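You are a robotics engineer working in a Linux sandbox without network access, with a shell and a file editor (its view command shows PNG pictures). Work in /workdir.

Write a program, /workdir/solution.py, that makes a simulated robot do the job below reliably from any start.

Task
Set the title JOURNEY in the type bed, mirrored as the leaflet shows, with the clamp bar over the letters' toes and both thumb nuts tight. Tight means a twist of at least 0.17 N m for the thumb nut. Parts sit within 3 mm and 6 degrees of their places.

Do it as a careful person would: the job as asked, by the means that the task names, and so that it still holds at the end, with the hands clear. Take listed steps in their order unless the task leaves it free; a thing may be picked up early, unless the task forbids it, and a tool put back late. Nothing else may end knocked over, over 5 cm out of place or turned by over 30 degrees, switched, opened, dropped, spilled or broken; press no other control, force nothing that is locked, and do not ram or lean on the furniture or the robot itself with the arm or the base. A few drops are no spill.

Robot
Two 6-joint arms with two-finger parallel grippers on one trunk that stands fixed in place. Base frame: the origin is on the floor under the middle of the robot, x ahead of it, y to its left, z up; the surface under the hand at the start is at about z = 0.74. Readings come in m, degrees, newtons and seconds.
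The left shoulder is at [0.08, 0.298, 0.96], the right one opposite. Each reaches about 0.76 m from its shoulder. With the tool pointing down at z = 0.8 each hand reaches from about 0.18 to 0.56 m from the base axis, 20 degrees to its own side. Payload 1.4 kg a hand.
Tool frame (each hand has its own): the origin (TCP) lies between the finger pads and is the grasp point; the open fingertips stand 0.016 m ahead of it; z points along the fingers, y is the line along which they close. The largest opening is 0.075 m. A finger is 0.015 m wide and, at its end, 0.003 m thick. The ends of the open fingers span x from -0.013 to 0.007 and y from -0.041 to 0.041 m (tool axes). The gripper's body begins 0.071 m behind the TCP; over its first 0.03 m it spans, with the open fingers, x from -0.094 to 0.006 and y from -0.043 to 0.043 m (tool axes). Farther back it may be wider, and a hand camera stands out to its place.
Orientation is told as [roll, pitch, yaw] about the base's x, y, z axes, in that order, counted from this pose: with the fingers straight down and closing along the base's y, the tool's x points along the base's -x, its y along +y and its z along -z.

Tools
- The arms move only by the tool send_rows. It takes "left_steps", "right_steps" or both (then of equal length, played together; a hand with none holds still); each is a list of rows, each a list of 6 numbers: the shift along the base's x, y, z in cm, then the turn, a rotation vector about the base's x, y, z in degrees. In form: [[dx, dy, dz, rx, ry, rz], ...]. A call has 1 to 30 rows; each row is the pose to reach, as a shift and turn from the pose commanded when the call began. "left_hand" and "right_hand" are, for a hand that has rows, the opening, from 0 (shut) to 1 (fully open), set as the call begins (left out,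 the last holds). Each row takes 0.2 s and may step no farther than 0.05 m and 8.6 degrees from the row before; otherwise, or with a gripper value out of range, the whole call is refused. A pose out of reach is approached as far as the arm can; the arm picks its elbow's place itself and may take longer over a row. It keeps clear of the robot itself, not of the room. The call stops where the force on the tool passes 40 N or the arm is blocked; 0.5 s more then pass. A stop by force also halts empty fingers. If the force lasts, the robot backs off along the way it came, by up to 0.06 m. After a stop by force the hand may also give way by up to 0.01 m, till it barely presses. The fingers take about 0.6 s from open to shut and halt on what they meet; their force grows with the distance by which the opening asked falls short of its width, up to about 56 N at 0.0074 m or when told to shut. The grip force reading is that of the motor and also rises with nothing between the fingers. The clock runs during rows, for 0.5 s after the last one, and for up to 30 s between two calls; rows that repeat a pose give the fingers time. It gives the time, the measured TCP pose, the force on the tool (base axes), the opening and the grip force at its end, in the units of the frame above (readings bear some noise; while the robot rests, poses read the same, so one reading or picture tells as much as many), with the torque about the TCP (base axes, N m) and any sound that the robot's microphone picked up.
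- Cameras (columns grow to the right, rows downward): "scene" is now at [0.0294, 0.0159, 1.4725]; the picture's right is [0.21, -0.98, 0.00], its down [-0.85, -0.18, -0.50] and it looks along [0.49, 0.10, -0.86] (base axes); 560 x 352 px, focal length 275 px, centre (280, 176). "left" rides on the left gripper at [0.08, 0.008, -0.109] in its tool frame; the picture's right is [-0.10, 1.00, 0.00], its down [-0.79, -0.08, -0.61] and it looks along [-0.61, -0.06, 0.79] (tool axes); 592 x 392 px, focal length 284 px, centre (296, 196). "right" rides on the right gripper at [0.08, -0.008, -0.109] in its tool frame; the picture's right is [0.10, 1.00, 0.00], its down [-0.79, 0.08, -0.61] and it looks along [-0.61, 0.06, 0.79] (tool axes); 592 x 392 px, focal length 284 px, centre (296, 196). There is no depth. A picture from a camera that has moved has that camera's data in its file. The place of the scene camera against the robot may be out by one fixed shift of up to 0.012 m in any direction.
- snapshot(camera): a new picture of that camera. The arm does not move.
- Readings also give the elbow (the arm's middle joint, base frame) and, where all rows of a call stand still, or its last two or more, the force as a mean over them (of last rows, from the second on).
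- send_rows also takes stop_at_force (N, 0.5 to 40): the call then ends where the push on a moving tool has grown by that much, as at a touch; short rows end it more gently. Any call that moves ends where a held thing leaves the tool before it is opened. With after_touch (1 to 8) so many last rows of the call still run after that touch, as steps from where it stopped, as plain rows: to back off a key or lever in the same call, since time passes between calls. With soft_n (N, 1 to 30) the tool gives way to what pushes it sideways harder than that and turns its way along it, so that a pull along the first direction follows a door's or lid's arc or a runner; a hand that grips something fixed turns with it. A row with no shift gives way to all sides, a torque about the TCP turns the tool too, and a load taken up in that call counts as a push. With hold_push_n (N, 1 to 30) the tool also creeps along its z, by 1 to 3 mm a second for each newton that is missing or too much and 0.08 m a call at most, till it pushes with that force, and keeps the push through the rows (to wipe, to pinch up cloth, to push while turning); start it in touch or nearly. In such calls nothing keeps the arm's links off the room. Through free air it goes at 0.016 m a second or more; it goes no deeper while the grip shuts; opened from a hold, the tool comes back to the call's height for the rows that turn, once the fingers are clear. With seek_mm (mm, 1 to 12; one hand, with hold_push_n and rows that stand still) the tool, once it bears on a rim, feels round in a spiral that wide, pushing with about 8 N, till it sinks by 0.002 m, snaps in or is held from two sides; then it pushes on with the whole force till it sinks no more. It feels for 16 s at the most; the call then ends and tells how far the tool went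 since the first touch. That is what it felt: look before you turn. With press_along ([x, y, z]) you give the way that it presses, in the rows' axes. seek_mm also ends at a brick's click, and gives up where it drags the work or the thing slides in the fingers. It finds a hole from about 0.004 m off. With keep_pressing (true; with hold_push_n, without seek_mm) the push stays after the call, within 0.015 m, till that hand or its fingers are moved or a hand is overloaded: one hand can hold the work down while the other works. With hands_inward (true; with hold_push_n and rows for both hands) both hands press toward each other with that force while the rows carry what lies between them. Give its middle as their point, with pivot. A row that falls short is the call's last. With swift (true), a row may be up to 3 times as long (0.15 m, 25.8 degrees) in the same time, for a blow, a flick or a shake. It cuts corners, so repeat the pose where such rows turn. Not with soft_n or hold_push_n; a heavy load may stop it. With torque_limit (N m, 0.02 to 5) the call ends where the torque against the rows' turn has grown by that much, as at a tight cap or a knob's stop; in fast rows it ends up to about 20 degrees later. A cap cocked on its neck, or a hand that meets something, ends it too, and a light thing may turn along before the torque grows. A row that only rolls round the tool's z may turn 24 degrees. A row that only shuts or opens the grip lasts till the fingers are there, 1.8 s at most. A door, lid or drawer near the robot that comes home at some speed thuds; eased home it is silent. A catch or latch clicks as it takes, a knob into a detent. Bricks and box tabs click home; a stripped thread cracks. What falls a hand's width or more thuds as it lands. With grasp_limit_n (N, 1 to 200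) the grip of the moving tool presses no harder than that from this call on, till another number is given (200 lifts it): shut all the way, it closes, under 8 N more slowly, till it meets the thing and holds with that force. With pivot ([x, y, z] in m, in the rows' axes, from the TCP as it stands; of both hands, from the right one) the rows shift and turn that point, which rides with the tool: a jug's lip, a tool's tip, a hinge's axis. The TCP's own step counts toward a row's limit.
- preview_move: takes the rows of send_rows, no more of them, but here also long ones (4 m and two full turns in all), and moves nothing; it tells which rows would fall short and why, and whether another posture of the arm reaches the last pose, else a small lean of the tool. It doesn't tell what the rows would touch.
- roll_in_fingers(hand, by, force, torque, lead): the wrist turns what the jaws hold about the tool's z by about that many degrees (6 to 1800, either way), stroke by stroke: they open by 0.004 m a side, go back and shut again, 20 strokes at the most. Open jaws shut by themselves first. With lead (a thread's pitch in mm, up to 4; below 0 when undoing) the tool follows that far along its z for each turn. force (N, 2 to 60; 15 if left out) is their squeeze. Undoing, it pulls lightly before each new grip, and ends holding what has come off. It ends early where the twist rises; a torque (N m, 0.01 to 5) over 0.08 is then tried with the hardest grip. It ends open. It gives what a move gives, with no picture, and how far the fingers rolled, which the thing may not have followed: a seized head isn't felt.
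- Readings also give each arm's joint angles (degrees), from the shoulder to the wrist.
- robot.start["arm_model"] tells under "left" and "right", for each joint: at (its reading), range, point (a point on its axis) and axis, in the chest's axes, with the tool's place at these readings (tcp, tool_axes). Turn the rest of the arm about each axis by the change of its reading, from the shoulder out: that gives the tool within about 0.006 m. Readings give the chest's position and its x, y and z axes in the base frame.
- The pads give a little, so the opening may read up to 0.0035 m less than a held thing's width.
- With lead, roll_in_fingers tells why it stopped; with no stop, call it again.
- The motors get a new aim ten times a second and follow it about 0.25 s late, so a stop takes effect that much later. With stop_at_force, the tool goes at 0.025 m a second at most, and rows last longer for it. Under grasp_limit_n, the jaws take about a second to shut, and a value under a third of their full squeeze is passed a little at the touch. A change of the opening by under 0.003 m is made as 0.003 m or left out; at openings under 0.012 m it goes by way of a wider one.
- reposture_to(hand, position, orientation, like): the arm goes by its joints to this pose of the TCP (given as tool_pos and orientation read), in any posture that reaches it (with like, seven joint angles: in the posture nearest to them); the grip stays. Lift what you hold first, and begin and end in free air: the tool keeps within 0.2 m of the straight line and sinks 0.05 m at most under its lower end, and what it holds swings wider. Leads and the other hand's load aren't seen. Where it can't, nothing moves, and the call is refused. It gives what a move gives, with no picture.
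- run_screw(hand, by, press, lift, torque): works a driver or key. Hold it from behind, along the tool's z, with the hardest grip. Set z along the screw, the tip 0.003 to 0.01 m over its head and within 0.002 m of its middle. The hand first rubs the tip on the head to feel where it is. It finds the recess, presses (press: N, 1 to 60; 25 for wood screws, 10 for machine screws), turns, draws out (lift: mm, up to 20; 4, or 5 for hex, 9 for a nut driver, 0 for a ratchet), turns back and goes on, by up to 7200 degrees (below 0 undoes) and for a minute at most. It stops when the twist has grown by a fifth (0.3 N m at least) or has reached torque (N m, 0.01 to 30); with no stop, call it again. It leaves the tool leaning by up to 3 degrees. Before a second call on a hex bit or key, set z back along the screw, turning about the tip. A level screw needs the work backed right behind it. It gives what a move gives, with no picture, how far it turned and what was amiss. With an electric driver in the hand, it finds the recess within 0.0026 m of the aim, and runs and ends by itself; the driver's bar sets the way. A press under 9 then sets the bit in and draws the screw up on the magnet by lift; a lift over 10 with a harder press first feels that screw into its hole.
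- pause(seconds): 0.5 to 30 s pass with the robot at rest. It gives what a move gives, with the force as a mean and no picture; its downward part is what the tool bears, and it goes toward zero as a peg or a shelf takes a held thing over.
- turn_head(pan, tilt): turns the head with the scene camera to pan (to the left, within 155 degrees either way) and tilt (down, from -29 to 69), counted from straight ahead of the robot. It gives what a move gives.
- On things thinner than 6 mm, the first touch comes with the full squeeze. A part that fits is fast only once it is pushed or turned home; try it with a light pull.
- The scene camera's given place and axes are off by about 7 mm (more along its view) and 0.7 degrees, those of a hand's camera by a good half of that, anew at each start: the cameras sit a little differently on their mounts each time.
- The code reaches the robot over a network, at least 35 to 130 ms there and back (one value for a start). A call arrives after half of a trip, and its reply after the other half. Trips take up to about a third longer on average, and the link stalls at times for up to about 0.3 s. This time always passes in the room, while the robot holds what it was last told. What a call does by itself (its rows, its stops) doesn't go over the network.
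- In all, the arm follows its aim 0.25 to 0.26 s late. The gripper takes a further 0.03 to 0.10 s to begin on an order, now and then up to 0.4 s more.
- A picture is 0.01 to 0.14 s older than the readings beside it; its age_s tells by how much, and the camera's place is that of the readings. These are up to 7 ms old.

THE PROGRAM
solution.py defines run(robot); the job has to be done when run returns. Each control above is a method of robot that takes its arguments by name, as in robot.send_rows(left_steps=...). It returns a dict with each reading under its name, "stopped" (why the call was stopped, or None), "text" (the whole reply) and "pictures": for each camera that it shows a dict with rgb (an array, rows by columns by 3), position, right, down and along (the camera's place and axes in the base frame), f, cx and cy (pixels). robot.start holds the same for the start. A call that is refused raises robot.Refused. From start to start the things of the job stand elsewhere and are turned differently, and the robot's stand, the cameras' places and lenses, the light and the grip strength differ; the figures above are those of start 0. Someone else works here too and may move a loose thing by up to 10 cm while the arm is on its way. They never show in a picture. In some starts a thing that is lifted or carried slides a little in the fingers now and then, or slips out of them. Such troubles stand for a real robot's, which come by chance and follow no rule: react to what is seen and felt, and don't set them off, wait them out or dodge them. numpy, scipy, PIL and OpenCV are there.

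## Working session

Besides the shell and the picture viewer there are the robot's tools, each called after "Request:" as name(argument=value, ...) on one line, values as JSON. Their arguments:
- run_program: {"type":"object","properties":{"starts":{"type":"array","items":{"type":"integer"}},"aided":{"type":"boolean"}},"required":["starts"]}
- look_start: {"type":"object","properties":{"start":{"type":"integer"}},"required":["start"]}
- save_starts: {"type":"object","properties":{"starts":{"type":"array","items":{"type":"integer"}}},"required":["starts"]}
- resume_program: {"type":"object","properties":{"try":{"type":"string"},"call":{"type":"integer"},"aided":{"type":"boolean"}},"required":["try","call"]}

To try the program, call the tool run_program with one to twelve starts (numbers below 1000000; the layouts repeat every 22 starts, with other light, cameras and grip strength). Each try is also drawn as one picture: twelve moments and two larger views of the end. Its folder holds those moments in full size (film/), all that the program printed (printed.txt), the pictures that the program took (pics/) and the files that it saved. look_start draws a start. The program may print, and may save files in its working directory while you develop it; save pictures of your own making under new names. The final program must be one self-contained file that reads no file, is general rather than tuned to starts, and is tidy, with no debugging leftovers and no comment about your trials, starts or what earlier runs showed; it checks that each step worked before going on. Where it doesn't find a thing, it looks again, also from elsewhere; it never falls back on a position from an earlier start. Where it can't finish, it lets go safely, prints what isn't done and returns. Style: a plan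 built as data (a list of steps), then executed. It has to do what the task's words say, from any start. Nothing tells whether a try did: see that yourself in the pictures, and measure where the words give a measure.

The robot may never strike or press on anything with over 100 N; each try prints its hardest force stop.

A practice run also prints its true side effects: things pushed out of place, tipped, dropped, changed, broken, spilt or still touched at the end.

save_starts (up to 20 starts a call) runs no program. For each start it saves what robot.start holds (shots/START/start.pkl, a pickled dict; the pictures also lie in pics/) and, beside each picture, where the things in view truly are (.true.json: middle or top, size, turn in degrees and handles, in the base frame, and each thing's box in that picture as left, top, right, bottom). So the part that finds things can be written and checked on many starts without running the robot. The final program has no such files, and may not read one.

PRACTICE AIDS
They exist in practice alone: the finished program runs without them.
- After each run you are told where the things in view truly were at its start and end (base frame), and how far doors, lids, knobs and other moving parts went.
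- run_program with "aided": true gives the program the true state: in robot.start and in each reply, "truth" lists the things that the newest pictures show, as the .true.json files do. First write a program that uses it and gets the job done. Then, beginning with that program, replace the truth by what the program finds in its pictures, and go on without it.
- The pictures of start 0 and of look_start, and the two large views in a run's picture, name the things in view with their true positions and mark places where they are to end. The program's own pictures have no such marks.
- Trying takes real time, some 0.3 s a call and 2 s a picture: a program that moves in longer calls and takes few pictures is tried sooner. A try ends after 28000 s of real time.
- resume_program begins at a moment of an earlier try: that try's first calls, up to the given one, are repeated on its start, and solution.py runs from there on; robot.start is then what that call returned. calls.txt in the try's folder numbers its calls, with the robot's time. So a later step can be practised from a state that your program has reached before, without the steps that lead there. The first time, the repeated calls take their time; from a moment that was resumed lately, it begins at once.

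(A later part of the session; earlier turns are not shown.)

```bash
cd /workdir && cat src/c_vision.py src/e_calibration.py src/f_overview.py
```

```text
# ---------------------------------------------------------------- fitting models to a picture

def sample(image, pixels, how=cv2.INTER_LINEAR):
    pixels = np.asarray(pixels, np.float32)
    if pixels.size == 0:
        return np.zeros(pixels.shape[:-1] + image.shape[2:], image.dtype)
    values = cv2.remap(image, pixels.reshape(len(pixels), -1, 2), None, how)
    return values.reshape(pixels.shape[:-1] + image.shape[2:])


class View:
    """A picture, the pose of its camera, and a mask of the pixels that nothing known covers."""

    def __init__(self, picture, camera):
        self.picture, self.camera, self.eye = picture, camera, camera[:3, 3]
        self.f, self.centre = picture["f"], np.array([picture["cx"], picture["cy"]]) - 0.5
        self.colour = cv2.GaussianBlur(np.asarray(picture["rgb"], np.float32) + 25, (0, 0), 0.7)
        self.free = np.pad(np.ones(np.subtract(self.colour.shape[:2], 4), np.uint8), 2)
        self.screens = []

    def pixels(self, points):
        local = (points - self.eye) @ self.camera[:3, :3]
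        return local[..., :2] / np.maximum(local[..., 2:], 1) * self.f + self.centre

    def on_plane(self, pixel, height):
        ray = self.camera[:3, :3] @ np.r_[(pixel - self.centre) / self.f, 1]
        return self.eye + ray * (height - self.eye[2]) / min(ray[2], -1e-3)

    def shows(self, points):
        return sample(self.free, self.pixels(points), cv2.INTER_NEAREST) > 0

    def has(self, place, radius):
        """Whether all round a place is in view, near enough and from steeply enough above."""
        ring = place + radius * np.array([(1, 0, 0), (-1, 0, 0), (0, 1, 0), (0, -1, 0)])
        return self.shows(ring).all() and unit(self.eye - place)[2] > 0.55 and length(self.eye - place) < 340

    def cover(self, points, rim=2):
        hull = cv2.convexHull(np.clip(np.round(self.pixels(points)), -3000, 3000).astype(np.int32))
        cv2.fillConvexPoly(self.free, hull, 0)
        cv2.polylines(self.free, [hull], True, 0, 2 * rim)

    def without(self, things):
        """The same view with these things masked out."""
        other = View(self.picture, self.camera)
        other.free = self.free.copy()
        for thing in things:
            for part in np.split(thing.shape.corners, [8]) if thing.name == "bar" else [thing.shape.corners]:
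                other.cover(at(thing.pose, part))
        return other

    def behind(self, things):
        """The same view, in which models lose the edges that these things hide."""
        other = copy.copy(self)
        other.screens, other.edge_maps = things, self.edge_maps
        return other

    def warmth(self):
        """About 0 on the table and on ink, 0.5 on wood, 1 on brass."""
        return np.log(self.colour[..., 0] / self.colour[..., 2])

    def edge_maps(self):
        """For eight directions, how near each pixel lies to an edge that runs across that direction."""
        dx, dy = (cv2.Sobel(np.log(self.colour), -1, *order, scale=1 / 8) for order in ((1, 0), (0, 1)))
        xx, xy, yy = (dx * dx).sum(2), (dx * dy).sum(2), (dy * dy).sum(2)
        strength = (xx + yy) / (xx + yy + 0.06 ** 2) * cv2.erode(self.free, np.ones((3, 3)))
        maps = []
        for turn in np.arange(8) * np.pi / 8:
            c, s = math.cos(turn), math.sin(turn)
            share = (xx * c * c + 2 * xy * c * s + yy * s * s) / (xx + yy + 1e-9)
            near = cv2.blur(cv2.dilate((strength * share ** 6).astype(np.float32), np.ones((3, 3))), (5, 5))
            maps.append(np.where(self.free, near, 0.2))
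        return np.array(maps)

    def edges_of(self, shape, frame):
        points, tangents = shape.seen_from(at(inv(frame), self.eye))
        points, tangents = at(frame, points), tangents @ frame[:3, :3].T
        shown = ~np.any([thing.hides(points, self.eye) for thing in self.screens], 0)
        return (points[shown], tangents[shown]) if self.screens and shown.any() else (points, tangents)

    def probe(self, points, tangents, reach):
        """For model edge points: their normals in the picture, the way to the best edge there, and its weight."""
        pixels = self.pixels(points)
        along = unit(self.pixels(points + 0.1 * tangents) - pixels)
        normals = np.c_[-along[:, 1], along[:, 0]]
        steps = np.arange(-math.ceil(2.2 * reach) - 1, math.ceil(2.2 * reach) + 1.01, 0.5)
        rungs = pixels[:, None] + steps[None, :, None] * normals[:, None]
        profile = sum(sample(self.colour, rungs + k * along[:, None]) for k in (-1.3, 0, 1.3)) / 3
        slope = length(profile[:, 2:] - profile[:, :-2]) * sample(self.free, rungs[:, 1:-1], cv2.INTER_NEAREST)
        before, here, after = slope[:, :-2], slope[:, 1:-1], slope[:, 2:]
        peak = (here > before) & (here >= after) & (before > 0) & (after > 0)
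        offsets = steps[2:-2] + peak * 0.25 * (before - after) / np.minimum(before - 2 * here + after, -1e-6)
        contrast = (here / np.maximum(profile[:, 2:-2].mean(2), 1)) ** 2
        weights = peak * contrast / (contrast + 0.06 ** 2) * np.exp(-0.5 * (offsets / reach) ** 2)
        best = np.arange(len(points)), weights.argmax(1)
        return normals, offsets[best], weights[best]

    def fit(self, shape, frame, trust, reaches=(3, 2, 2, 1.5, 1, 1), expected=None):
        """Pulls a model onto the picture's edges; trust tells how firmly it is held near the expected pose."""
        expected = frame if expected is None else expected
        for reach in reaches:
            points, tangents = self.edges_of(shape, frame)
            shown = self.shows(points)
            if shown.sum() < 12:
                return Fit(frame, 0.0, 0.0, 0.0, trust)
            points = points[shown]
            normals, offsets, weights = self.probe(points, tangents[shown], reach)
            local = (points - self.eye) @ self.camera[:3, :3]
            pull = np.c_[normals, -(normals * local[:, :2]).sum(1) / local[:, 2]] * self.f / local[:, 2:]
            pull = pull @ self.camera[:3, :3].T
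            jacobian = np.c_[np.radians(np.cross(points - frame[:3, 3], pull)), pull]
            drift, misfit = trust @ apart(frame, expected), 0
            for _ in range(3):
                weighted = jacobian.T * (weights / (0.7 * reach) ** 2 / (1 + (misfit / (0.5 * reach)) ** 2))
                change = np.linalg.solve(weighted @ jacobian + trust, weighted @ offsets - drift)
                misfit = offsets - jacobian @ change
            frame = nudge(frame, change)
        hits = self.pixels(points) + offsets[:, None] * normals
        shares = 5 / np.exp(-spatial.distance.cdist(hits, hits, "sqeuclidean") / 8).sum(1)
        return Fit(frame, np.average(weights, weights=shares), (weights - 0.4) @ shares, shown.mean(),
                   weighted @ jacobian)

    def scan(self, shape, frame, shifts, most=120):
        """The shift that lays a model best on the picture's edges: the shifted pose and a rough score."""
        points, tangents = self.edges_of(shape, frame)
        along = self.pixels(points + 0.1 * tangents) - self.pixels(points)
        bins = np.round(np.arctan2(along[:, 1], along[:, 0]) / np.pi * 8 + 4).astype(int) % 8
        rarity = np.bincount(bins, minlength=8)[bins] ** -0.5
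        chosen = np.searchsorted(np.cumsum(rarity) / rarity.sum(), (np.arange(most) + 0.5) / most)
        axes = self.camera[:3, :3]
        x, y, z = (((points[chosen] - self.eye) @ axes).T[:, None].astype(np.float32)
                   + (shifts @ axes).T[..., None].astype(np.float32))
        scale = np.float32(self.f) / np.maximum(z, 1)
        height, width = self.free.shape
        columns = np.clip(x * scale + np.float32(self.centre[0] + 0.5), 0, width - 1).astype(np.int32)
        rows = np.clip(y * scale + np.float32(self.centre[1] + 0.5), 0, height - 1).astype(np.int32)
        scores = self.edge_maps.take((bins[chosen] * height + rows) * width + columns).mean(1)
        return move(*shifts[scores.argmax()]) @ frame, scores.max()

    def search(self, shape, frames, shifts, trust, keep, reaches=(4, 3, 2, 2, 1.5, 1, 1)):
        """Scans every guess and fits the most promising ones; the best fit comes first."""
        rough = sorted((self.scan(shape, frame, shifts) for frame in frames), key=lambda pair: -pair[1])
        return ranked(self.fit(shape, frame, trust, reaches) for frame, _ in rough[:keep])

    def ink_match(self, glyph, frame):
        """How well the dark, pale pattern on a letter's face agrees with a glyph, from -1 to 1."""
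        points = at(frame, glyph.grid)
        shown = self.shows(points)
        if shown.mean() < 0.6:
            return 0.0
        colour = sample(self.colour, self.pixels(points[shown]))
        return float(np.nan_to_num(np.corrcoef(glyph.ink[shown], colour[:, 2] - 1.5 * colour[:, 0])[0, 1]))


class Fit(typing.NamedTuple):
    pose: np.ndarray
    score: float            # how well the model's edges lie on the picture's, from 0 to 1
    evidence: float         # pixels of edge explained, less those expected in vain; tells rival fits apart
    shown: float
    information: np.ndarray


def ranked(fits):
    return sorted(fits, key=lambda fit: -fit.evidence)

# ---------------------------------------------------------------- learning the arms' errors from the type bed

ZERO_SPREAD = np.array([1.3, 0.8, 1.0, 1.8, 1.8, 2.2])
BED_SEEN = 0.62


def sight_bed(view, tool, bed, radius, flips):
    """Finds the bed in a picture from a hand that may be tilted by some degrees against its readings."""
    wrist = move(*at(tool, (0, 0, -150)))
    leans = [move()] + [wrist @ lean(toward, 4) @ inv(wrist) for toward in range(0, 360, 60)]
    guesses = [error @ bed @ rz(flip + turn) for error in leans for flip in flips for turn in (-4, 0, 4)]
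    return view.search(SHAPES["bed"], guesses, disc(radius, 3, range(-12, 13, 6)), belief(3, 15), 4 * len(flips))[0]


class Sighting:
    """The bed's pose against a hand's camera, with the joints' readings at that moment."""

    def __init__(self, arm, view, fit):
        self.arm, self.joints, self.seen = arm, inverse(arm.side, arm.read), inv(view.camera) @ fit.pose
        lever = np.eye(6)
        lever[3:, :3] = np.radians(np.cross(np.eye(3), fit.pose[:3, 3] - view.eye)).T
        spread = 12 * np.linalg.inv(fit.information) + lever @ np.linalg.inv(belief(0.25, 1.3)) @ lever.T
        self.weight = np.linalg.inv(np.linalg.cholesky(spread))

    def misfit(self, zero, bed):
        return self.weight @ apart(forward(self.arm.side, self.joints + zero) @ self.arm.mount @ self.seen, bed)


def reconcile(arms, sightings, rough):
    """Sets the joint zeros that make all sightings agree; gives the bed's pose and each sighting's misfit."""
    def bed_at(values):
        return move(*values[:2]) @ rough @ rz(values[2])

    def misfits(values):
        zeros = dict(zip(arms, values[3:].reshape(-1, 6)))
        return np.concatenate([sighting.misfit(zeros[sighting.arm], bed_at(values)) for sighting in sightings]
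                              + [zero / ZERO_SPREAD for zero in zeros.values()] + [values[:3] / (12, 12, 0.8)])

    best = optimize.least_squares(misfits, np.zeros(3 + 6 * len(arms)), loss="soft_l1", f_scale=2, max_nfev=20)
    for arm, zero in zip(arms, best.x[3:].reshape(-1, 6)):
        arm.zero = zero
    return bed_at(best.x), length(best.fun[:6 * len(sightings)].reshape(-1, 6))

# ---------------------------------------------------------------- the table as the scene camera shows it

def round_kernel(radius):
    return cv2.getStructuringElement(cv2.MORPH_ELLIPSE, (2 * radius + 1, 2 * radius + 1))


def opened(mask, radius):
    return cv2.morphologyEx(mask.astype(np.uint8), cv2.MORPH_OPEN, round_kernel(radius)) > 0


def largest_patch(mask):
    labels, _ = ndimage.label(mask)
    return labels == 1 + np.bincount(labels.ravel(), minlength=2)[1:].argmax()


class Overview:
    """Rough places of the bed and the boards, the spots where small things lie, and where the free table ends."""

    CELL, CORNER = 3.0, np.array([186.0, -720.0])
    CELLS = np.insert(np.moveaxis(np.mgrid[:235, :480], 0, -1) * CELL + CORNER, 2, TABLE + 4, -1)

    def __init__(self, picture, error):
        axes = np.array([picture["right"], picture["down"], picture["along"]]).T
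        self.view = View(picture, error @ pose(axes, 1000 * np.array(picture["position"])))
        x, y = self.CELLS[..., 0], self.CELLS[..., 1]
        logs = np.log(sample(self.view.colour, self.view.pixels(self.CELLS)) + 1)
        logs -= np.median(logs[(x > 240) & (x < 600) & (np.abs(y) < 450)], 0)
        warmth, light = logs[..., 0] - logs[..., 2], logs.mean(-1)
        smooth = ndimage.gaussian_gradient_magnitude(light, 1) < 0.022
        plain = opened(self.view.shows(self.CELLS) & smooth & (np.abs(warmth) < 0.16) & (light > -0.6), 3)
        hull = cv2.convexHull(cv2.findNonZero(largest_patch(plain).astype(np.uint8)))
        table = cv2.fillConvexPoly(np.zeros(plain.shape, np.uint8), hull, 1) > 0
        wood, dark = table & (warmth > 0.25), table & (warmth < 0.25) & (light < -0.55)
        self.things, covered = [], np.zeros(plain.shape, bool)
        for name, mask in (("bed", dark), *((board, wood) for board in BOARDS)):
            for thing in self.rectangles(mask & ~covered, name):
                self.things.append(thing)
                covered |= thing.distance(self.CELLS) < 20
        labels, _ = ndimage.label(opened(~largest_patch(plain | covered), 12))
        beyond = np.isin(labels, np.r_[labels[-1], labels[:, 0], labels[:, -1]]) & (labels > 0)
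        self.room = self.CELL * (3 + ndimage.distance_transform_edt(~beyond) - ndimage.distance_transform_edt(beyond))
        cells = self.CELLS[opened(wood, 1) & (self.room > 6) & (x > 220)]
        _, groups = np.unique(cells // 30, axis=0, return_inverse=True)
        self.spots = np.array([cells[groups == group].mean(0) + (0, 0, 10) for group in set(groups)]).reshape(-1, 3)

    def rectangles(self, mask, name):
        """This flat, four-sided thing where it covers the mask best, if it does so anywhere."""
        size = np.ptp(SHAPES[name].corners[:, :2], axis=0)
        coarse = cv2.blur(mask.astype(np.float32), (2, 2))[::2, ::2]
        around = np.moveaxis(np.mgrid[-27:28, -27:28], 0, -1) * 2 * self.CELL
        found = []
        for turn in range(0, 180, 3):
            outside = (np.abs(around @ rz(turn)[:2, :2]) - size / 2).max(-1)
            template = np.where(outside < 0, 1, -0.7 * (outside < 15)) / (outside < 0).sum()
            match = cv2.filter2D(coarse, -1, template.astype(np.float32), borderType=cv2.BORDER_CONSTANT)
            found.append((match.max(), turn, *np.unravel_index(match.argmax(), match.shape)))
        match, turn, row, column = max(found)
        guesses = [move(*self.CELLS[2 * row, 2 * column, :2], TABLE) @ rz(turn + quarter) for quarter in (0, 90)]
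        fits = self.view.search(SHAPES[name], guesses, disc(9, 1.5), belief((0.1, 0.1, 3), (6, 6, 0.1)), 2, (2, 1, 1))
        return [Thing(name, level(fits[0].pose, TABLE))] if match > 0.45 else []

    def room_at(self, points):
        """How far places are from whatever stands tall at the table's back, or from the table's end."""
        cells = np.round((points[..., :2] - self.CORNER) / self.CELL).astype(int)
        return self.room[tuple(np.moveaxis(np.clip(cells, 0, np.subtract(self.room.shape, 1)), -1, 0))]
```

View /workdir/start0/pics/000_scene.png

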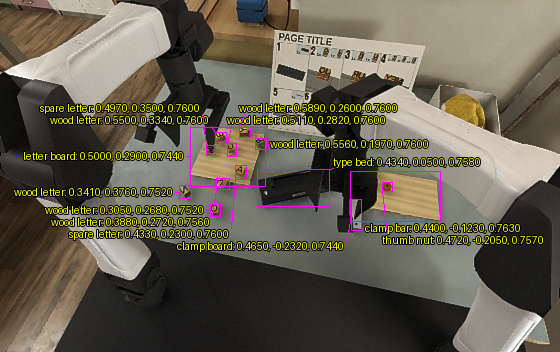

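```bash
cd /workdir && grep -n "#" runs/021_start44/trace.txt | cut -c1-230 | head -70; grep -n "torque grew" runs/021_start44/trace.txt | cut -c1-600; ls runs/021_start44 runs/018_start44 | head -60
```

```text
1:   # STEP 12 t
5:   # bed True 0.64 [321.5, 32.3, 739.1] -65.15 0.08 ([0.338, 0.033, 0.758], -65.0) 
8:   # reach miss [0.0, -0.2, -0.2, -0.2, 0.4, 0.7] lag [-0.1, 0.2, 0.4, -0.8, -0.3, -1.8]
84:   # the right arm was held up (stopped in row 7 (right hand): the torque grew by the amount asked; the commanded pose is now the measured one)
86:   # stop [0.03, -0.02, -0.05] lag [0.0, 0.0, 0.0, 0.0, 0.0, 0.0] head -173.2 grip 10.9 22.599999999999998 [0.367, -0.064, 0.774] -151.0 [104.1, -12.3, 47.8]
90:   # open [0.0, -0.02, 0.01] lag [-0.0, 0.1, -0.0, -0.1, -0.4, -0.1] head -173.2 grip 0.0 35.7 [0.367, -0.064, 0.774] -151.0 [103.8, -12.0, 47.9]
93:   # reach miss [-0.2, 0.1, -0.2, 0.0, -0.2, -0.7] lag [0.2, -0.1, 0.5, -1.2, 0.8, 1.0]
96:   # shut [0.01, 0.01, -0.01] lag [0.4, -0.1, 0.2, -1.4, 1.4, 1.3] head -138.5 grip 10.7 23.900000000000002 [0.367, -0.064, 0.774] -151.0 [102.1, -14.4, 49.0]
99:   # f15 [0.04, 0.04, 0.06] lag [0.4, 0.1, -0.9, -1.6, 1.5, 1.2] head -138.9 grip 10.2 23.900000000000002 [0.367, -0.064, 0.774] -151.0 [102.3, -14.3, 49.1]
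102:   # f15 [0.04, 0.07, 0.07] lag [0.4, 0.2, -1.4, -1.8, 1.5, 1.3] head -139.9 grip 10.3 24.1 [0.367, -0.064, 0.774] -151.0 [102.4, -14.1, 49.0]
105:   # f15 [0.06, 0.07, 0.1] lag [0.6, 0.3, -1.2, -1.9, 1.6, 1.0] head -141.6 grip 11.5 24.1 [0.367, -0.064, 0.774] -152.0 [102.5, -14.0, 49.3]
108:   # f15 [0.01, 0.04, 0.11] lag [0.5, 0.2, -1.4, -1.6, 1.7, 1.0] head -142.9 grip 11.8 24.299999999999997 [0.367, -0.064, 0.774] -152.0 [102.4, -14.3, 49.3]
111:   # f15 [0.09, 0.03, 0.16] lag [0.5, 0.2, -1.2, -1.9, 1.8, 1.0] head -144.6 grip 12.9 24.299999999999997 [0.367, -0.064, 0.774] -152.0 [102.6, -14.1, 49.3]
114:   # f15 [0.09, 0.04, 0.08] lag [0.6, 0.3, -1.1, -1.9, 1.9, 1.2] head -146.2 grip 12.7 24.299999999999997 [0.367, -0.064, 0.774] -152.0 [102.6, -14.2, 49.1]
117:   # f15 [0.11, 0.08, 0.08] lag [0.5, 0.5, -1.2, -2.0, 1.4, 1.0] head -147.6 grip 12.9 24.299999999999997 [0.367, -0.064, 0.774] -152.0 [102.2, -13.8, 49.2]
120:   # f15 [0.12, 0.08, 0.13] lag [0.5, 0.3, -1.2, -2.1, 1.8, 1.1] head -149.1 grip 12.9 24.5 [0.367, -0.064, 0.774] -152.0 [102.5, -13.9, 49.2]
123:   # f15 [0.04, 0.08, 0.09] lag [0.3, 0.4, -1.1, -2.4, 1.3, 1.0] head -152.2 grip 13.8 24.5 [0.367, -0.064, 0.774] -152.0 [102.1, -13.4, 49.3]
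126:   # f15 [0.07, 0.08, 0.07] lag [0.2, 0.4, -0.7, -3.2, 1.1, 1.1] head -155.6 grip 12.4 24.5 [0.367, -0.064, 0.774] -152.0 [102.2, -12.6, 49.1]
129:   # f15 [0.02, 0.03, 0.05] lag [0.2, 0.5, -0.7, -3.3, 0.9, 1.1] head -158.6 grip 12.6 24.299999999999997 [0.367, -0.064, 0.774] -152.0 [102.0, -12.5, 49.1]
132:   # f15 [0.09, 0.01, -0.03] lag [0.3, 0.5, -0.4, -3.0, 1.2, 1.2] head -161.9 grip 11.3 24.1 [0.367, -0.064, 0.774] -152.0 [102.1, -12.9, 49.0]
135:   # f15 [0.07, 0.06, 0.04] lag [0.4, 0.5, -0.5, -2.4, 1.1, 1.3] head -164.8 grip 10.3 23.900000000000002 [0.367, -0.064, 0.774] -152.0 [101.7, -13.4, 48.9]
138:   # f15 [0.1, 0.06, 0.01] lag [0.4, 0.3, -0.4, -2.0, 1.5, 1.3] head -167.9 grip 15.0 23.400000000000002 [0.367, -0.064, 0.774] -152.0 [101.8, -13.9, 49.0]
142:   # open [0.0, -0.02, -0.02] lag [0.1, 0.1, 0.0, -0.4, 0.1, 0.1] head -167.9 grip 0.0 36.5 [0.367, -0.064, 0.774] -152.0 [102.0, -13.6, 48.8]
146:   # reach miss [-0.1, 0.2, -0.1, -0.6, 0.1, -0.4] lag [0.1, -0.4, 0.3, 0.0, 1.6, 1.7]
149:   # shut [0.03, -0.05, 0.02] lag [0.5, -0.0, 0.3, -1.0, 2.4, 1.7] head -138.6 grip 26.7 23.599999999999998 [0.367, -0.064, 0.774] -152.0 [102.1, -14.2, 49.6]
152:   # f30 [0.22, 0.09, 0.1] lag [0.6, -0.1, -1.0, -0.8, 2.5, 1.8] head -138.8 grip 26.2 23.599999999999998 [0.367, -0.064, 0.774] -152.0 [102.1, -14.5, 49.5]
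155:   # f30 [0.13, 0.16, 0.14] lag [0.6, -0.1, -1.8, -1.0, 2.7, 1.7] head -139.5 grip 26.1 23.599999999999998 [0.367, -0.064, 0.774] -152.0 [102.3, -14.4, 49.6]
158:   # f30 [0.25, 0.17, 0.18] lag [0.6, -0.2, -1.8, -0.9, 2.6, 1.8] head -141.0 grip 26.6 23.8 [0.367, -0.064, 0.774] -154.0 [102.2, -14.4, 49.6]
161:   # f30 [0.22, 0.19, 0.34] lag [0.6, -0.1, -2.1, -1.1, 3.0, 1.8] head -142.2 grip 26.7 23.8 [0.367, -0.064, 0.774] -155.0 [102.6, -14.4, 49.6]
164:   # f30 [0.21, 0.15, 0.24] lag [0.6, -0.1, -2.4, -0.9, 2.7, 1.9] head -143.4 grip 27.3 23.8 [0.367, -0.064, 0.774] -155.0 [102.2, -14.5, 49.5]
167:   # f30 [0.17, 0.14, 0.21] lag [0.7, -0.1, -2.3, -0.9, 2.2, 1.8] head -145.0 grip 28.0 23.900000000000002 [0.367, -0.064, 0.774] -156.0 [101.7, -14.2, 49.6]
170:   # f30 [0.1, 0.13, 0.21] lag [0.6, 0.1, -2.0, -1.3, 2.6, 1.8] head -146.8 grip 27.6 23.900000000000002 [0.367, -0.064, 0.774] -156.0 [102.2, -14.1, 49.5]
173:   # f30 [0.25, 0.14, 0.22] lag [0.6, 0.1, -2.1, -1.2, 2.5, 1.8] head -148.2 grip 29.3 24.1 [0.367, -0.064, 0.774] -156.0 [102.1, -14.1, 49.5]
176:   # f30 [0.24, 0.17, 0.2] lag [0.7, 0.2, -2.0, -1.2, 2.3, 1.8] head -151.3 grip 29.5 24.1 [0.367, -0.064, 0.774] -156.0 [101.8, -14.0, 49.5]
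179:   # f30 [0.19, 0.18, 0.16] lag [0.7, 0.0, -2.0, -1.5, 2.4, 2.1] head -154.3 grip 30.3 24.299999999999997 [0.367, -0.064, 0.774] -156.0 [101.9, -13.8, 49.3]
182:   # f30 [0.22, 0.16, 0.17] lag [0.4, 0.1, -1.5, -1.0, 2.6, 2.2] head -157.8 grip 29.9 24.299999999999997 [0.367, -0.064, 0.774] -157.0 [101.8, -14.3, 49.1]
185:   # f30 [0.25, 0.15, 0.12] lag [0.3, -0.1, -1.2, -1.0, 2.8, 2.0] head -161.1 grip 28.8 24.1 [0.367, -0.064, 0.774] -157.0 [101.9, -14.4, 49.3]
188:   # f30 [0.21, 0.12, 0.07] lag [0.2, -0.0, -1.1, -1.3, 2.3, 1.9] head -164.3 grip 29.0 23.900000000000002 [0.367, -0.064, 0.774] -157.0 [101.5, -13.9, 49.4]
191:   # f30 [0.26, 0.01, 0.05] lag [0.2, -0.2, -0.7, -1.2, 2.5, 1.9] head -167.7 grip 27.4 23.8 [0.367, -0.064, 0.774] -157.0 [101.5, -14.1, 49.4]
195:   # open [0.0, 0.02, 0.02] lag [-0.0, -0.0, 0.0, 0.0, 0.8, 0.2] head -167.7 grip 0.0 35.7 [0.367, -0.064, 0.774] -157.0 [102.2, -14.4, 49.2]
199:   # reach miss [-0.0, -0.0, 0.1, -0.2, -0.4, -1.0] lag [0.2, 0.1, 0.2, -0.6, 1.6, 1.7]
202:   # shut [0.23, 0.05, 0.08] lag [0.5, -0.1, -0.2, -0.5, 2.3, 1.8] head -138.1 grip 55.5 22.8 [0.367, -0.064, 0.774] -157.0 [102.2, -15.0, 49.0]
205:   # f200 [0.18, 0.13, 0.16] lag [0.5, -0.1, -1.5, -1.0, 2.5, 1.7] head -138.3 grip 55.7 22.8 [0.367, -0.064, 0.774] -157.0 [102.6, -14.6, 49.1]
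208:   # f200 [0.21, 0.1, 0.25] lag [0.5, -0.1, -2.2, -1.1, 2.6, 1.8] head -139.1 grip 55.5 22.8 [0.367, -0.064, 0.774] -158.0 [102.7, -14.6, 49.0]
211:   # f200 [0.17, 0.12, 0.28] lag [0.4, -0.2, -2.6, -1.1, 2.8, 1.8] head -140.2 grip 56.2 22.8 [0.367, -0.064, 0.774] -159.0 [102.8, -14.7, 49.0]
214:   # f200 [0.32, 0.19, 0.31] lag [0.4, -0.3, -2.9, -1.0, 2.6, 1.8] head -141.4 grip 55.4 22.8 [0.367, -0.064, 0.774] -160.0 [102.5, -14.7, 49.0]
217:   # f200 [0.15, 0.16, 0.38] lag [0.3, -0.2, -3.0, -1.4, 2.9, 1.7] head -142.8 grip 56.4 22.8 [0.367, -0.064, 0.774] -161.0 [102.9, -14.4, 49.1]
220:   # f200 [0.29, 0.15, 0.38] lag [0.2, -0.3, -3.0, -1.2, 2.9, 1.8] head -144.3 grip 55.8 22.8 [0.367, -0.064, 0.774] -163.0 [102.8, -14.6, 49.0]
223:   # f200 [0.52, 0.23, 0.37] lag [0.3, -0.3, -3.3, -1.0, 2.2, 1.7] head -145.5 grip 56.4 22.8 [0.367, -0.064, 0.774] -164.0 [102.1, -14.5, 49.1]
226:   # f200 [0.31, 0.18, 0.39] lag [0.3, -0.4, -3.6, -1.1, 2.9, 1.9] head -146.7 grip 55.7 22.8 [0.367, -0.064, 0.774] -165.0 [102.7, -14.7, 49.0]
229:   # f200 [0.37, 0.14, 0.48] lag [0.1, -0.3, -3.9, -1.2, 3.1, 1.9] head -149.4 grip 56.1 22.8 [0.367, -0.064, 0.774] -168.0 [102.8, -14.7, 48.9]
232:   # f200 [0.41, 0.22, 0.48] lag [0.2, -0.3, -4.3, -1.0, 2.7, 1.8] head -152.0 grip 56.3 23.0 [0.367, -0.064, 0.774] -170.0 [102.3, -14.7, 49.0]
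235:   # f200 [0.48, 0.19, 0.54] lag [0.2, -0.3, -4.4, -1.0, 2.6, 1.8] head -154.9 grip 55.9 23.0 [0.367, -0.064, 0.774] -173.0 [102.2, -14.6, 49.0]
238:   # f200 [0.5, 0.19, 0.59] lag [0.1, -0.3, -4.6, -0.9, 2.9, 1.8] head -157.7 grip 56.4 23.0 [0.367, -0.064, 0.774] -175.0 [102.3, -14.9, 49.0]
241:   # f200 [0.48, 0.2, 0.6] lag [0.3, -0.2, -4.7, -0.8, 2.9, 1.8] head -160.6 grip 56.3 23.400000000000002 [0.367, -0.064, 0.774] -176.0 [102.2, -14.9, 49.0]
244:   # f200 [0.5, 0.19, 0.55] lag [0.3, -0.1, -4.3, -1.1, 2.6, 1.7] head -164.0 grip 56.0 23.599999999999998 [0.367, -0.064, 0.774] -177.0 [102.0, -14.6, 49.0]
83:398 send_rows 15r[0.1, -0.21, 0.3, 7.51, 4.61, -112.13] torque_limit=0.12 [0.3669, -0.0514, 0.7886] [-0.6, -0.7, -0.4] 0.0226 stopped in row 7 (right hand): the torque grew by the amount asked; the commanded pose is now the measured one
84:   # the right arm was held up (stopped in row 7 (right hand): the torque grew by the amount asked; the commanded pose is now the measured one)
runs/018_start44:
calls.txt
dbg_0047.jpg
dbg_0049.jpg
dbg_0051.jpg
dbg_0055.jpg
dbg_0057.jpg
dbg_0061.jpg
dbg_0065.jpg
dbg_0067.jpg
dbg_0086.jpg
dbg_0088.jpg
dbg_0095.jpg
dbg_0098.jpg
dbg_0100.jpg
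dbg_0108.jpg
dbg_0111.jpg
dbg_0116.jpg
dbg_0119.jpg
dbg_0121.jpg
dbg_0128.jpg
dbg_0130.jpg
dbg_0136.jpg
dbg_0139.jpg
dbg_0149.jpg
dbg_0152.jpg
dbg_0161.jpg
dbg_0165.jpg
dbg_0171.jpg
dbg_0173.jpg
dbg_0179.jpg
dbg_0181.jpg
dbg_0183.jpg
dbg_0193.jpg
dbg_0195.jpg
dbg_0206.jpg
dbg_0213.jpg
dbg_0220.jpg
dbg_0222.jpg
dbg_0229.jpg
dbg_0232.jpg
dbg_0237.jpg
dbg_0245.jpg
dbg_0251.jpg
dbg_0254.jpg
dbg_0261.jpg
dbg_0266.jpg
dbg_0268.jpg
dbg_0273.jpg
dbg_0275.jpg
dbg_0277.jpg
dbg_0289.jpg
film
film.png
pics
printed.txt
solution.py
step00_call0.pkl
step01_call45.pkl
step02_call65.pkl
```

```bash
cd /workdir && sed -n 1,60p runs/021_start44/trace.txt | cut -c1-200; tail -45 runs/020_start44/trace.txt | cut -c1-220
```

```text
   # STEP 12 t
319 send_rows 15r[0.11, -1.43, -0.84, -6.68, -4.43, 91.8] right_hand=0.48 [0.3665, -0.0651, 0.8275] [-0.3, 1.0, -1.5] 0.0348 
320 send_rows 6r[-0.43, 1.78, -0.28, -2.3, -1.62, 35.33] right_hand=0.48 [0.3621, -0.0488, 0.8251] [0.5, 1.1, 1.3] 0.0348 
321 snapshot camera=right 
   # bed True 0.64 [321.5, 32.3, 739.1] -65.15 0.08 ([0.338, 0.033, 0.758], -65.0) 
322 send_rows 7r[-0.03, 0.25, -3.01, 0.11, -0.33, 0.57] [0.3626, -0.0444, 0.7987] [0.2, -0.3, -0.2] 0.0348 
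323 send_rows 2r[-0.06, -0.13, -0.26, -0.11, 0.18, 0.11] [0.3615, -0.0459, 0.7957] [-0.4, 0.4, 1.4] 0.0348 
   # reach miss [0.0, -0.2, -0.2, -0.2, 0.4, 0.7] lag [-0.1, 0.2, 0.4, -0.8, -0.3, -1.8]
324 send_rows 3r[0.0, 0.0, 0.0, 0.0, 0.0, 0.0] grasp_limit_n=15 right_hand=0.0 [0.3614, -0.0461, 0.795] [0.2, -0.3, 0.3] 0.0236 
325 send_rows 15r[0.24, -0.21, -0.53, 6.62, 5.12, -104.85] torque_limit=0.12 [0.3659, -0.0485, 0.7905] [1.9, 0.7, 1.0] 0.0228 
326 send_rows 15r[0.1, -0.21, 0.3, 7.51, 4.61, -112.13] torque_limit=0.12 [0.3653, -0.0536, 0.7923] [2.3, 0.8, 1.8] 0.0228 
327 send_rows 2r[-0.0, 0.01, 0.04, 0.56, 0.29, -7.47] torque_limit=0.12 [0.3637, -0.0522, 0.7922] [0.5, -0.2, 2.2] 0.0228 
328 send_rows 2r[0.0, 0.0, 0.0, 0.0, 0.0, 0.0] right_hand=0.48 [0.3641, -0.0516, 0.7921] [1.1, 1.0, -0.5] 0.0357 
329 send_rows 15r[-0.07, 0.15, -0.16, -7.1, -4.25, 104.65] [0.3635, -0.0491, 0.791] [-0.9, -0.2, 0.4] 0.0357 
330 send_rows 15r[-0.16, 0.26, 0.41, -7.02, -5.37, 112.13] [0.3619, -0.047, 0.7927] [-0.5, 0.3, 0.5] 0.0357 
331 send_rows 2r[0.0, -0.0, 0.04, -0.48, -0.42, 7.47] [0.3618, -0.0467, 0.7932] [0.7, 0.3, -0.4] 0.0357 
332 send_rows 3r[0.0, 0.0, 0.0, 0.0, 0.0, 0.0] grasp_limit_n=15 right_hand=0.0 [0.3622, -0.047, 0.7934] [-1.1, -0.3, 0.3] 0.023 
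333 send_rows 15r[0.13, -0.2, -0.64, 6.54, 5.12, -104.65] torque_limit=0.12 [0.365, -0.0488, 0.7892] [2.3, 0.5, -0.7] 0.023 
334 send_rows 15r[0.1, -0.21, 0.3, 7.51, 4.61, -112.13] torque_limit=0.12 [0.3645, -0.0525, 0.7912] [0.8, -0.8, 3.2] 0.023 
335 send_rows 2r[-0.0, 0.01, 0.04, 0.56, 0.29, -7.47] torque_limit=0.12 [0.3637, -0.0521, 0.7913] [-0.6, 0.1, 0.5] 0.023 
336 send_rows 2r[0.0, 0.0, 0.0, 0.0, 0.0, 0.0] right_hand=0.48 [0.3636, -0.0521, 0.7913] [0.0, 0.5, -0.4] 0.0359 
337 send_rows 15r[-0.07, 0.15, -0.16, -7.1, -4.25, 104.65] [0.3654, -0.0497, 0.792] [1.3, 1.9, 0.5] 0.0359 
338 send_rows 15r[-0.16, 0.26, 0.41, -7.02, -5.37, 112.13] [0.3627, -0.0469, 0.7933] [0.7, 3.5, -0.9] 0.0359 
339 send_rows 2r[0.0, -0.0, 0.04, -0.48, -0.42, 7.47] [0.3624, -0.0464, 0.7934] [1.8, 2.8, -0.7] 0.0359 
340 send_rows 3r[0.0, 0.0, 0.0, 0.0, 0.0, 0.0] grasp_limit_n=15 right_hand=0.0 [0.3619, -0.0469, 0.7934] [1.0, 0.4, -0.4] 0.023 
341 send_rows 15r[0.13, -0.2, -0.64, 6.54, 5.12, -104.65] torque_limit=0.12 [0.3651, -0.0495, 0.7887] [0.4, 0.0, 0.3] 0.023 
342 send_rows 15r[0.1, -0.21, 0.3, 7.51, 4.61, -112.13] torque_limit=0.12 [0.3651, -0.0529, 0.7911] [1.1, 0.8, 1.1] 0.023 
343 send_rows 2r[-0.0, 0.01, 0.04, 0.56, 0.29, -7.47] torque_limit=0.12 [0.3639, -0.0521, 0.7909] [0.2, 1.1, 0.3] 0.023 
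344 send_rows 2r[0.0, 0.0, 0.0, 0.0, 0.0, 0.0] right_hand=0.48 [0.3643, -0.0513, 0.7906] [0.7, -0.1, 0.2] 0.0359 
345 send_rows 15r[-0.07, 0.15, -0.16, -7.1, -4.25, 104.65] [0.3646, -0.0496, 0.7917] [0.4, -0.2, -0.9] 0.0359 
346 send_rows 15r[-0.16, 0.26, 0.41, -7.02, -5.37, 112.13] [0.361, -0.0459, 0.7929] [0.6, 1.4, -0.6] 0.0359 
347 send_rows 2r[0.0, -0.0, 0.04, -0.48, -0.42, 7.47] [0.3604, -0.0463, 0.7925] [0.4, 0.9, 0.5] 0.0359 
348 send_rows 3r[0.0, 0.0, 0.0, 0.0, 0.0, 0.0] grasp_limit_n=15 right_hand=0.0 [0.3604, -0.046, 0.7939] [-0.1, 1.0, 0.6] 0.0228 
349 send_rows 15r[0.13, -0.2, -0.64, 6.54, 5.12, -104.65] torque_limit=0.12 [0.3655, -0.0469, 0.7896] [2.6, 1.8, 0.5] 0.023 
350 send_rows 15r[0.1, -0.21, 0.3, 7.51, 4.61, -112.13] torque_limit=0.12 [0.3653, -0.0537, 0.7915] [1.7, -1.7, 2.5] 0.0228 
351 send_rows 2r[-0.0, 0.01, 0.04, 0.56, 0.29, -7.47] torque_limit=0.12 [0.3642, -0.0535, 0.7916] [0.8, -0.7, -0.8] 0.0228 
352 send_rows 2r[0.0, 0.0, 0.0, 0.0, 0.0, 0.0] right_hand=0.48 [0.3648, -0.0523, 0.792] [1.5, -0.4, 0.3] 0.0357 
353 send_rows 15r[-0.07, 0.15, -0.16, -7.1, -4.25, 104.65] [0.3656, -0.0496, 0.7911] [1.5, 1.9, -0.5] 0.0357 
354 send_rows 15r[-0.16, 0.26, 0.41, -7.02, -5.37, 112.13] [0.3624, -0.0472, 0.7922] [-0.3, 1.5, -1.6] 0.0357 
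355 send_rows 2r[0.0, -0.0, 0.04, -0.48, -0.42, 7.47] [0.3611, -0.0472, 0.7925] [-1.8, -1.5, -0.1] 0.0357 
356 send_rows 3r[0.0, 0.0, 0.0, 0.0, 0.0, 0.0] grasp_limit_n=15 right_hand=0.0 [0.3615, -0.0468, 0.7936] [0.0, 0.5, 0.0] 0.023 
357 send_rows 15r[0.13, -0.2, -0.64, 6.54, 5.12, -104.65] torque_limit=0.12 [0.3657, -0.0481, 0.7895] [2.6, 0.5, 1.4] 0.023 
358 send_rows 15r[0.1, -0.21, 0.3, 7.51, 4.61, -112.13] torque_limit=0.12 [0.3643, -0.0527, 0.7913] [1.1, -1.5, 2.6] 0.023 
359 send_rows 2r[-0.0, 0.01, 0.04, 0.56, 0.29, -7.47] torque_limit=0.12 [0.3638, -0.0524, 0.7914] [-0.9, 0.1, 2.2] 0.0228 
360 send_rows 2r[0.0, 0.0, 0.0, 0.0, 0.0, 0.0] right_hand=0.48 [0.3641, -0.0519, 0.7902] [0.4, 0.5, -0.2] 0.0357 
361 send_rows 15r[-0.07, 0.15, -0.16, -7.1, -4.25, 104.65] [0.3656, -0.0484, 0.7917] [1.6, 1.5, 0.1] 0.0357 
362 send_rows 15r[-0.16, 0.26, 0.41, -7.02, -5.37, 112.13] [0.3614, -0.0459, 0.7921] [0.9, -0.1, -0.7] 0.0357 
363 send_rows 2r[0.0, -0.0, 0.04, -0.48, -0.42, 7.47] [0.3617, -0.0461, 0.792] [0.0, 0.2, -0.7] 0.0357 
364 send_rows 3r[0.0, 0.0, 0.0, 0.0, 0.0, 0.0] grasp_limit_n=15 right_hand=0.0 [0.3618, -0.0466, 0.7927] [0.2, 0.7, -0.8] 0.023 
365 send_rows 15r[0.13, -0.2, -0.64, 6.54, 5.12, -104.65] torque_limit=0.12 [0.3649, -0.049, 0.7884] [-1.0, -0.4, 0.9] 0.023 
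366 send_rows 15r[0.1, -0.21, 0.3, 7.51, 4.61, -112.13] torque_limit=0.12 [0.3644, -0.0524, 0.7904] [1.2, 0.8, 1.5] 0.023 
367 send_rows 2r[-0.0, 0.01, 0.04, 0.56, 0.29, -7.47] torque_limit=0.12 [0.3639, -0.0523, 0.7907] [-0.4, 0.0, 0.0] 0.023 
368 send_rows 2r[0.0, 0.0, 0.0, 0.0, 0.0, 0.0] right_hand=0.48 [0.3644, -0.0511, 0.7909] [0.3, -0.7, 0.3] 0.0359 
369 send_rows 15r[-0.07, 0.15, -0.16, -7.1, -4.25, 104.65] [0.365, -0.0489, 0.7905] [1.1, 0.3, -0.8] 0.0359 
370 send_rows 15r[-0.16, 0.26, 0.41, -7.02, -5.37, 112.13] [0.3624, -0.0471, 0.7918] [0.5, 0.7, -1.8] 0.0359 
371 send_rows 2r[0.0, -0.0, 0.04, -0.48, -0.42, 7.47] [0.3621, -0.0459, 0.7926] [0.8, 1.0, -0.6] 0.0359 
372 send_rows 3r[0.0, 0.0, 0.0, 0.0, 0.0, 0.0] grasp_limit_n=15 right_hand=0.0 [0.3616, -0.0468, 0.7926] [-0.6, 0.6, 0.5] 0.023 
373 send_rows 15r[0.13, -0.2, -0.64, 6.54, 5.12, -104.65] torque_limit=0.12 [0.3654, -0.0486, 0.7881] [0.7, -0.8, 0.3] 0.023 
374 send_rows 15r[0.1, -0.21, 0.3, 7.51, 4.61, -112.13] torque_limit=0.12 [0.364, -0.0523, 0.7902] [2.8, 1.7, 1.1] 0.0228 
375 send_rows 2r[-0.0, 0.01, 0.04, 0.56, 0.29, -7.47] torque_limit=0.12 [0.364, -0.0527, 0.7904] [2.2, 0.5, 1.0] 0.0228 
467 send_rows 2r[-0.0, -0.05, -0.13, -0.16, 0.21, 0.01] [0.3602, -0.0467, 0.7954] [0.2, 0.2, 0.0] 0.0359 
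468 send_rows 2r[0.07, 0.02, -0.01, 0.06, 0.02, 0.02] [0.3607, -0.0464, 0.7953] [-0.1, 0.0, 0.9] 0.0359 
   # reach miss [-0.1, -0.0, -0.0, -0.5, 0.0, 0.0] lag [0.8, 1.0, 0.4, 3.2, 3.7, -0.7]
469 send_rows 3r[0.0, 0.0, 0.0, 0.0, 0.0, 0.0] grasp_limit_n=8 right_hand=0.0 [0.3607, -0.047, 0.7943] [0.3, 0.5, 0.4] 0.0245 
470 send_rows 15r[-0.14, -0.57, -0.67, 5.17, 5.11, -105.0] [0.3709, -0.0308, 0.7918] [0.1, 1.2, -0.7] 0.0 stopped in row 13 (right hand): the held thing left the tool; the commanded pose is now the measured one
   # PRINT Trying to tighten it: the right arm was held up (stopped in row 13 (right hand): the held thing left the tool; the commanded pose is now the measured one).
471 pause seconds=0.5 [0.3702, -0.0314, 0.7918] [-0.5, 0.0, -0.4] 0.0 
472 send_rows 1r[0.01, 0.0, -0.01, 0.0, 0.0, 0.0] [0.221, 0.5295, 0.9493] [-0.3, -0.1, 0.6] 0.0363 
473 pause seconds=0.5 [0.3702, -0.0314, 0.7917] [1.2, -0.4, -0.4] 0.0 
474 send_rows 1r[-0.07, -0.06, -0.01, -0.13, 0.25, 0.03] [0.3702, -0.0314, 0.7917] [-0.2, 0.2, 0.7] 0.0 
475 send_rows 3r[0.0, 0.0, 0.0, 0.0, 0.0, 0.0] right_hand=0.147 [0.3684, -0.0329, 0.7919] [-0.4, -0.7, 0.3] 0.011 
476 send_rows 5r[-0.33, -0.42, 4.52, -0.61, 0.4, 0.03] [0.363, -0.0391, 0.8332] [-0.2, 0.1, -0.7] 0.011 
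   # sweep 31
477 send_rows 14r[-0.6, -1.11, -1.15, -8.45, -5.03, 81.48] right_hand=0.48 [0.36, -0.0524, 0.8229] [0.8, 1.6, -0.8] 0.0359 
478 snapshot camera=right 
   # bed True 0.65 [321.7, 31.6, 739.3] -65.42 0.11 ([0.337, 0.033, 0.758], -66.0) 
479 send_rows 6r[0.15, 0.52, -2.77, 0.64, 0.43, 0.2] [0.3623, -0.0453, 0.7995] [1.5, 0.4, 0.3] 0.0359 
480 send_rows 2r[-0.05, -0.13, -0.3, 0.11, 0.4, 0.06] [0.3623, -0.0458, 0.7968] [0.8, -0.2, 0.4] 0.0359 
481 send_rows 2r[-0.05, -0.1, -0.11, -0.05, 0.24, -0.15] [0.3596, -0.048, 0.7942] [0.3, 0.1, 0.4] 0.0359 
482 send_rows 2r[0.13, 0.06, 0.07, 0.04, -0.04, -0.08] [0.3601, -0.0477, 0.7947] [-0.6, 0.2, -0.4] 0.0359 
483 send_rows 2r[0.1, 0.03, 0.03, 0.04, -0.04, -0.08] [0.3619, -0.0468, 0.7958] [-0.8, -0.8, -0.1] 0.0359 
   # reach miss [0.1, -0.1, 0.1, 0.4, 0.4, 0.6] lag [0.7, 1.1, -0.0, 1.8, 3.9, -1.3]
484 send_rows 3r[0.0, 0.0, 0.0, 0.0, 0.0, 0.0] grasp_limit_n=8 right_hand=0.0 [0.3614, -0.0474, 0.7946] [-0.3, 0.1, 0.2] 0.0245 
485 send_rows 15r[-0.08, -0.63, -0.68, 5.12, 5.18, -104.72] [0.3598, -0.0535, 0.7892] [1.3, 0.6, 0.4] 0.0236 
486 send_rows 15r[0.1, -0.21, 0.3, 7.53, 4.65, -112.13] [0.3633, -0.0523, 0.7899] [-0.1, 0.4, -0.1] 0.0245 
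487 send_rows 2r[-0.0, 0.01, 0.04, 0.56, 0.3, -7.47] [0.3632, -0.0527, 0.7902] [0.3, 0.4, -0.2] 0.0245 
   # twist [-0.05, -0.01, 0.03] lag [-1.3, 0.1, -0.6, 0.6, 1.4, 1.1] q6 [0.7, 0.4, -1.4, 1.8, 1.2, 1.1] 10.5
488 send_rows 1r[-0.06, -0.14, -0.11, 1.33, -0.11, 0.6] [0.3635, -0.0534, 0.7903] [1.7, 0.7, 1.3] 0.0245 
489 send_rows 2r[0.0, 0.0, 0.0, 0.0, 0.0, 0.0] right_hand=0.48 [0.3617, -0.0544, 0.7901] [-0.9, -0.8, 0.1] 0.0365 
490 snapshot camera=right 
   # truth {'name': 'thumb nut', 'centre': [0.366, -0.065, 0.774], 'size': [0.025, 0.025, 0.018], 'yaw': -159.0, 'tilt': 0, 'foot_top_z': [0.765, 0.783]}
491 send_rows 15r[-0.01, 0.3, 0.05, -8.13, -5.45, 104.02] [0.3615, -0.0533, 0.7907] [0.0, 1.5, 0.1] 0.0365 
492 send_rows 15r[-0.16, 0.26, 0.41, -7.05, -5.41, 112.12] [0.3591, -0.0507, 0.7922] [-0.1, 0.2, -0.4] 0.0365 
493 send_rows 2r[0.0, -0.0, 0.04, -0.48, -0.42, 7.47] [0.3579, -0.0496, 0.7927] [-1.2, 0.3, -0.4] 0.0365 
494 send_rows 3r[0.0, 0.0, 0.0, 0.0, 0.0, 0.0] grasp_limit_n=8 right_hand=0.0 [0.3608, -0.0473, 0.794] [1.4, 1.2, -0.1] 0.0245 
495 send_rows 15r[0.14, -0.2, -0.74, 6.56, 5.16, -104.65] [0.3699, -0.0426, 0.7901] [1.1, 2.8, 0.9] 0.0219 
496 send_rows 15r[0.1, -0.21, 0.3, 7.53, 4.65, -112.13] [0.3769, -0.0451, 0.7893] [-0.3, -0.4, -0.7] 0.0175 stopped in row 4 (right hand): the held thing left the tool; the commanded pose is now the measured one
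   # PRINT Trying to tighten it: the right arm was held up (stopped in row 4 (right hand): the held thing left the tool; the commanded pose is now the measured one).
497 pause seconds=0.5 [0.3767, -0.0451, 0.7892] [0.2, -0.2, 1.0] 0.0175 
498 send_rows 1r[0.0, 0.0, 0.0, -0.06, -0.08, 0.1] [0.221, 0.5295, 0.9493] [0.3, -0.8, 0.2] 0.0363 
499 pause seconds=0.5 [0.3767, -0.0451, 0.7892] [0.3, 0.1, -0.5] 0.0175 
500 send_rows 1r[-0.02, 0.0, -0.01, 0.0, 0.0, 0.0] [0.3767, -0.0451, 0.7892] [0.4, -0.7, -1.1] 0.0175 
501 send_rows 3r[0.0, 0.0, 0.0, 0.0, 0.0, 0.0] right_hand=0.38 [0.3765, -0.0452, 0.7893] [1.4, 0.7, 0.3] 0.0283 
502 send_rows 5r[-0.26, -0.14, 4.52, 0.06, 0.13, 0.01] [0.371, -0.0488, 0.8309] [0.7, -0.6, -1.0] 0.0283 
   # PRINT NOT DONE tighten it
```

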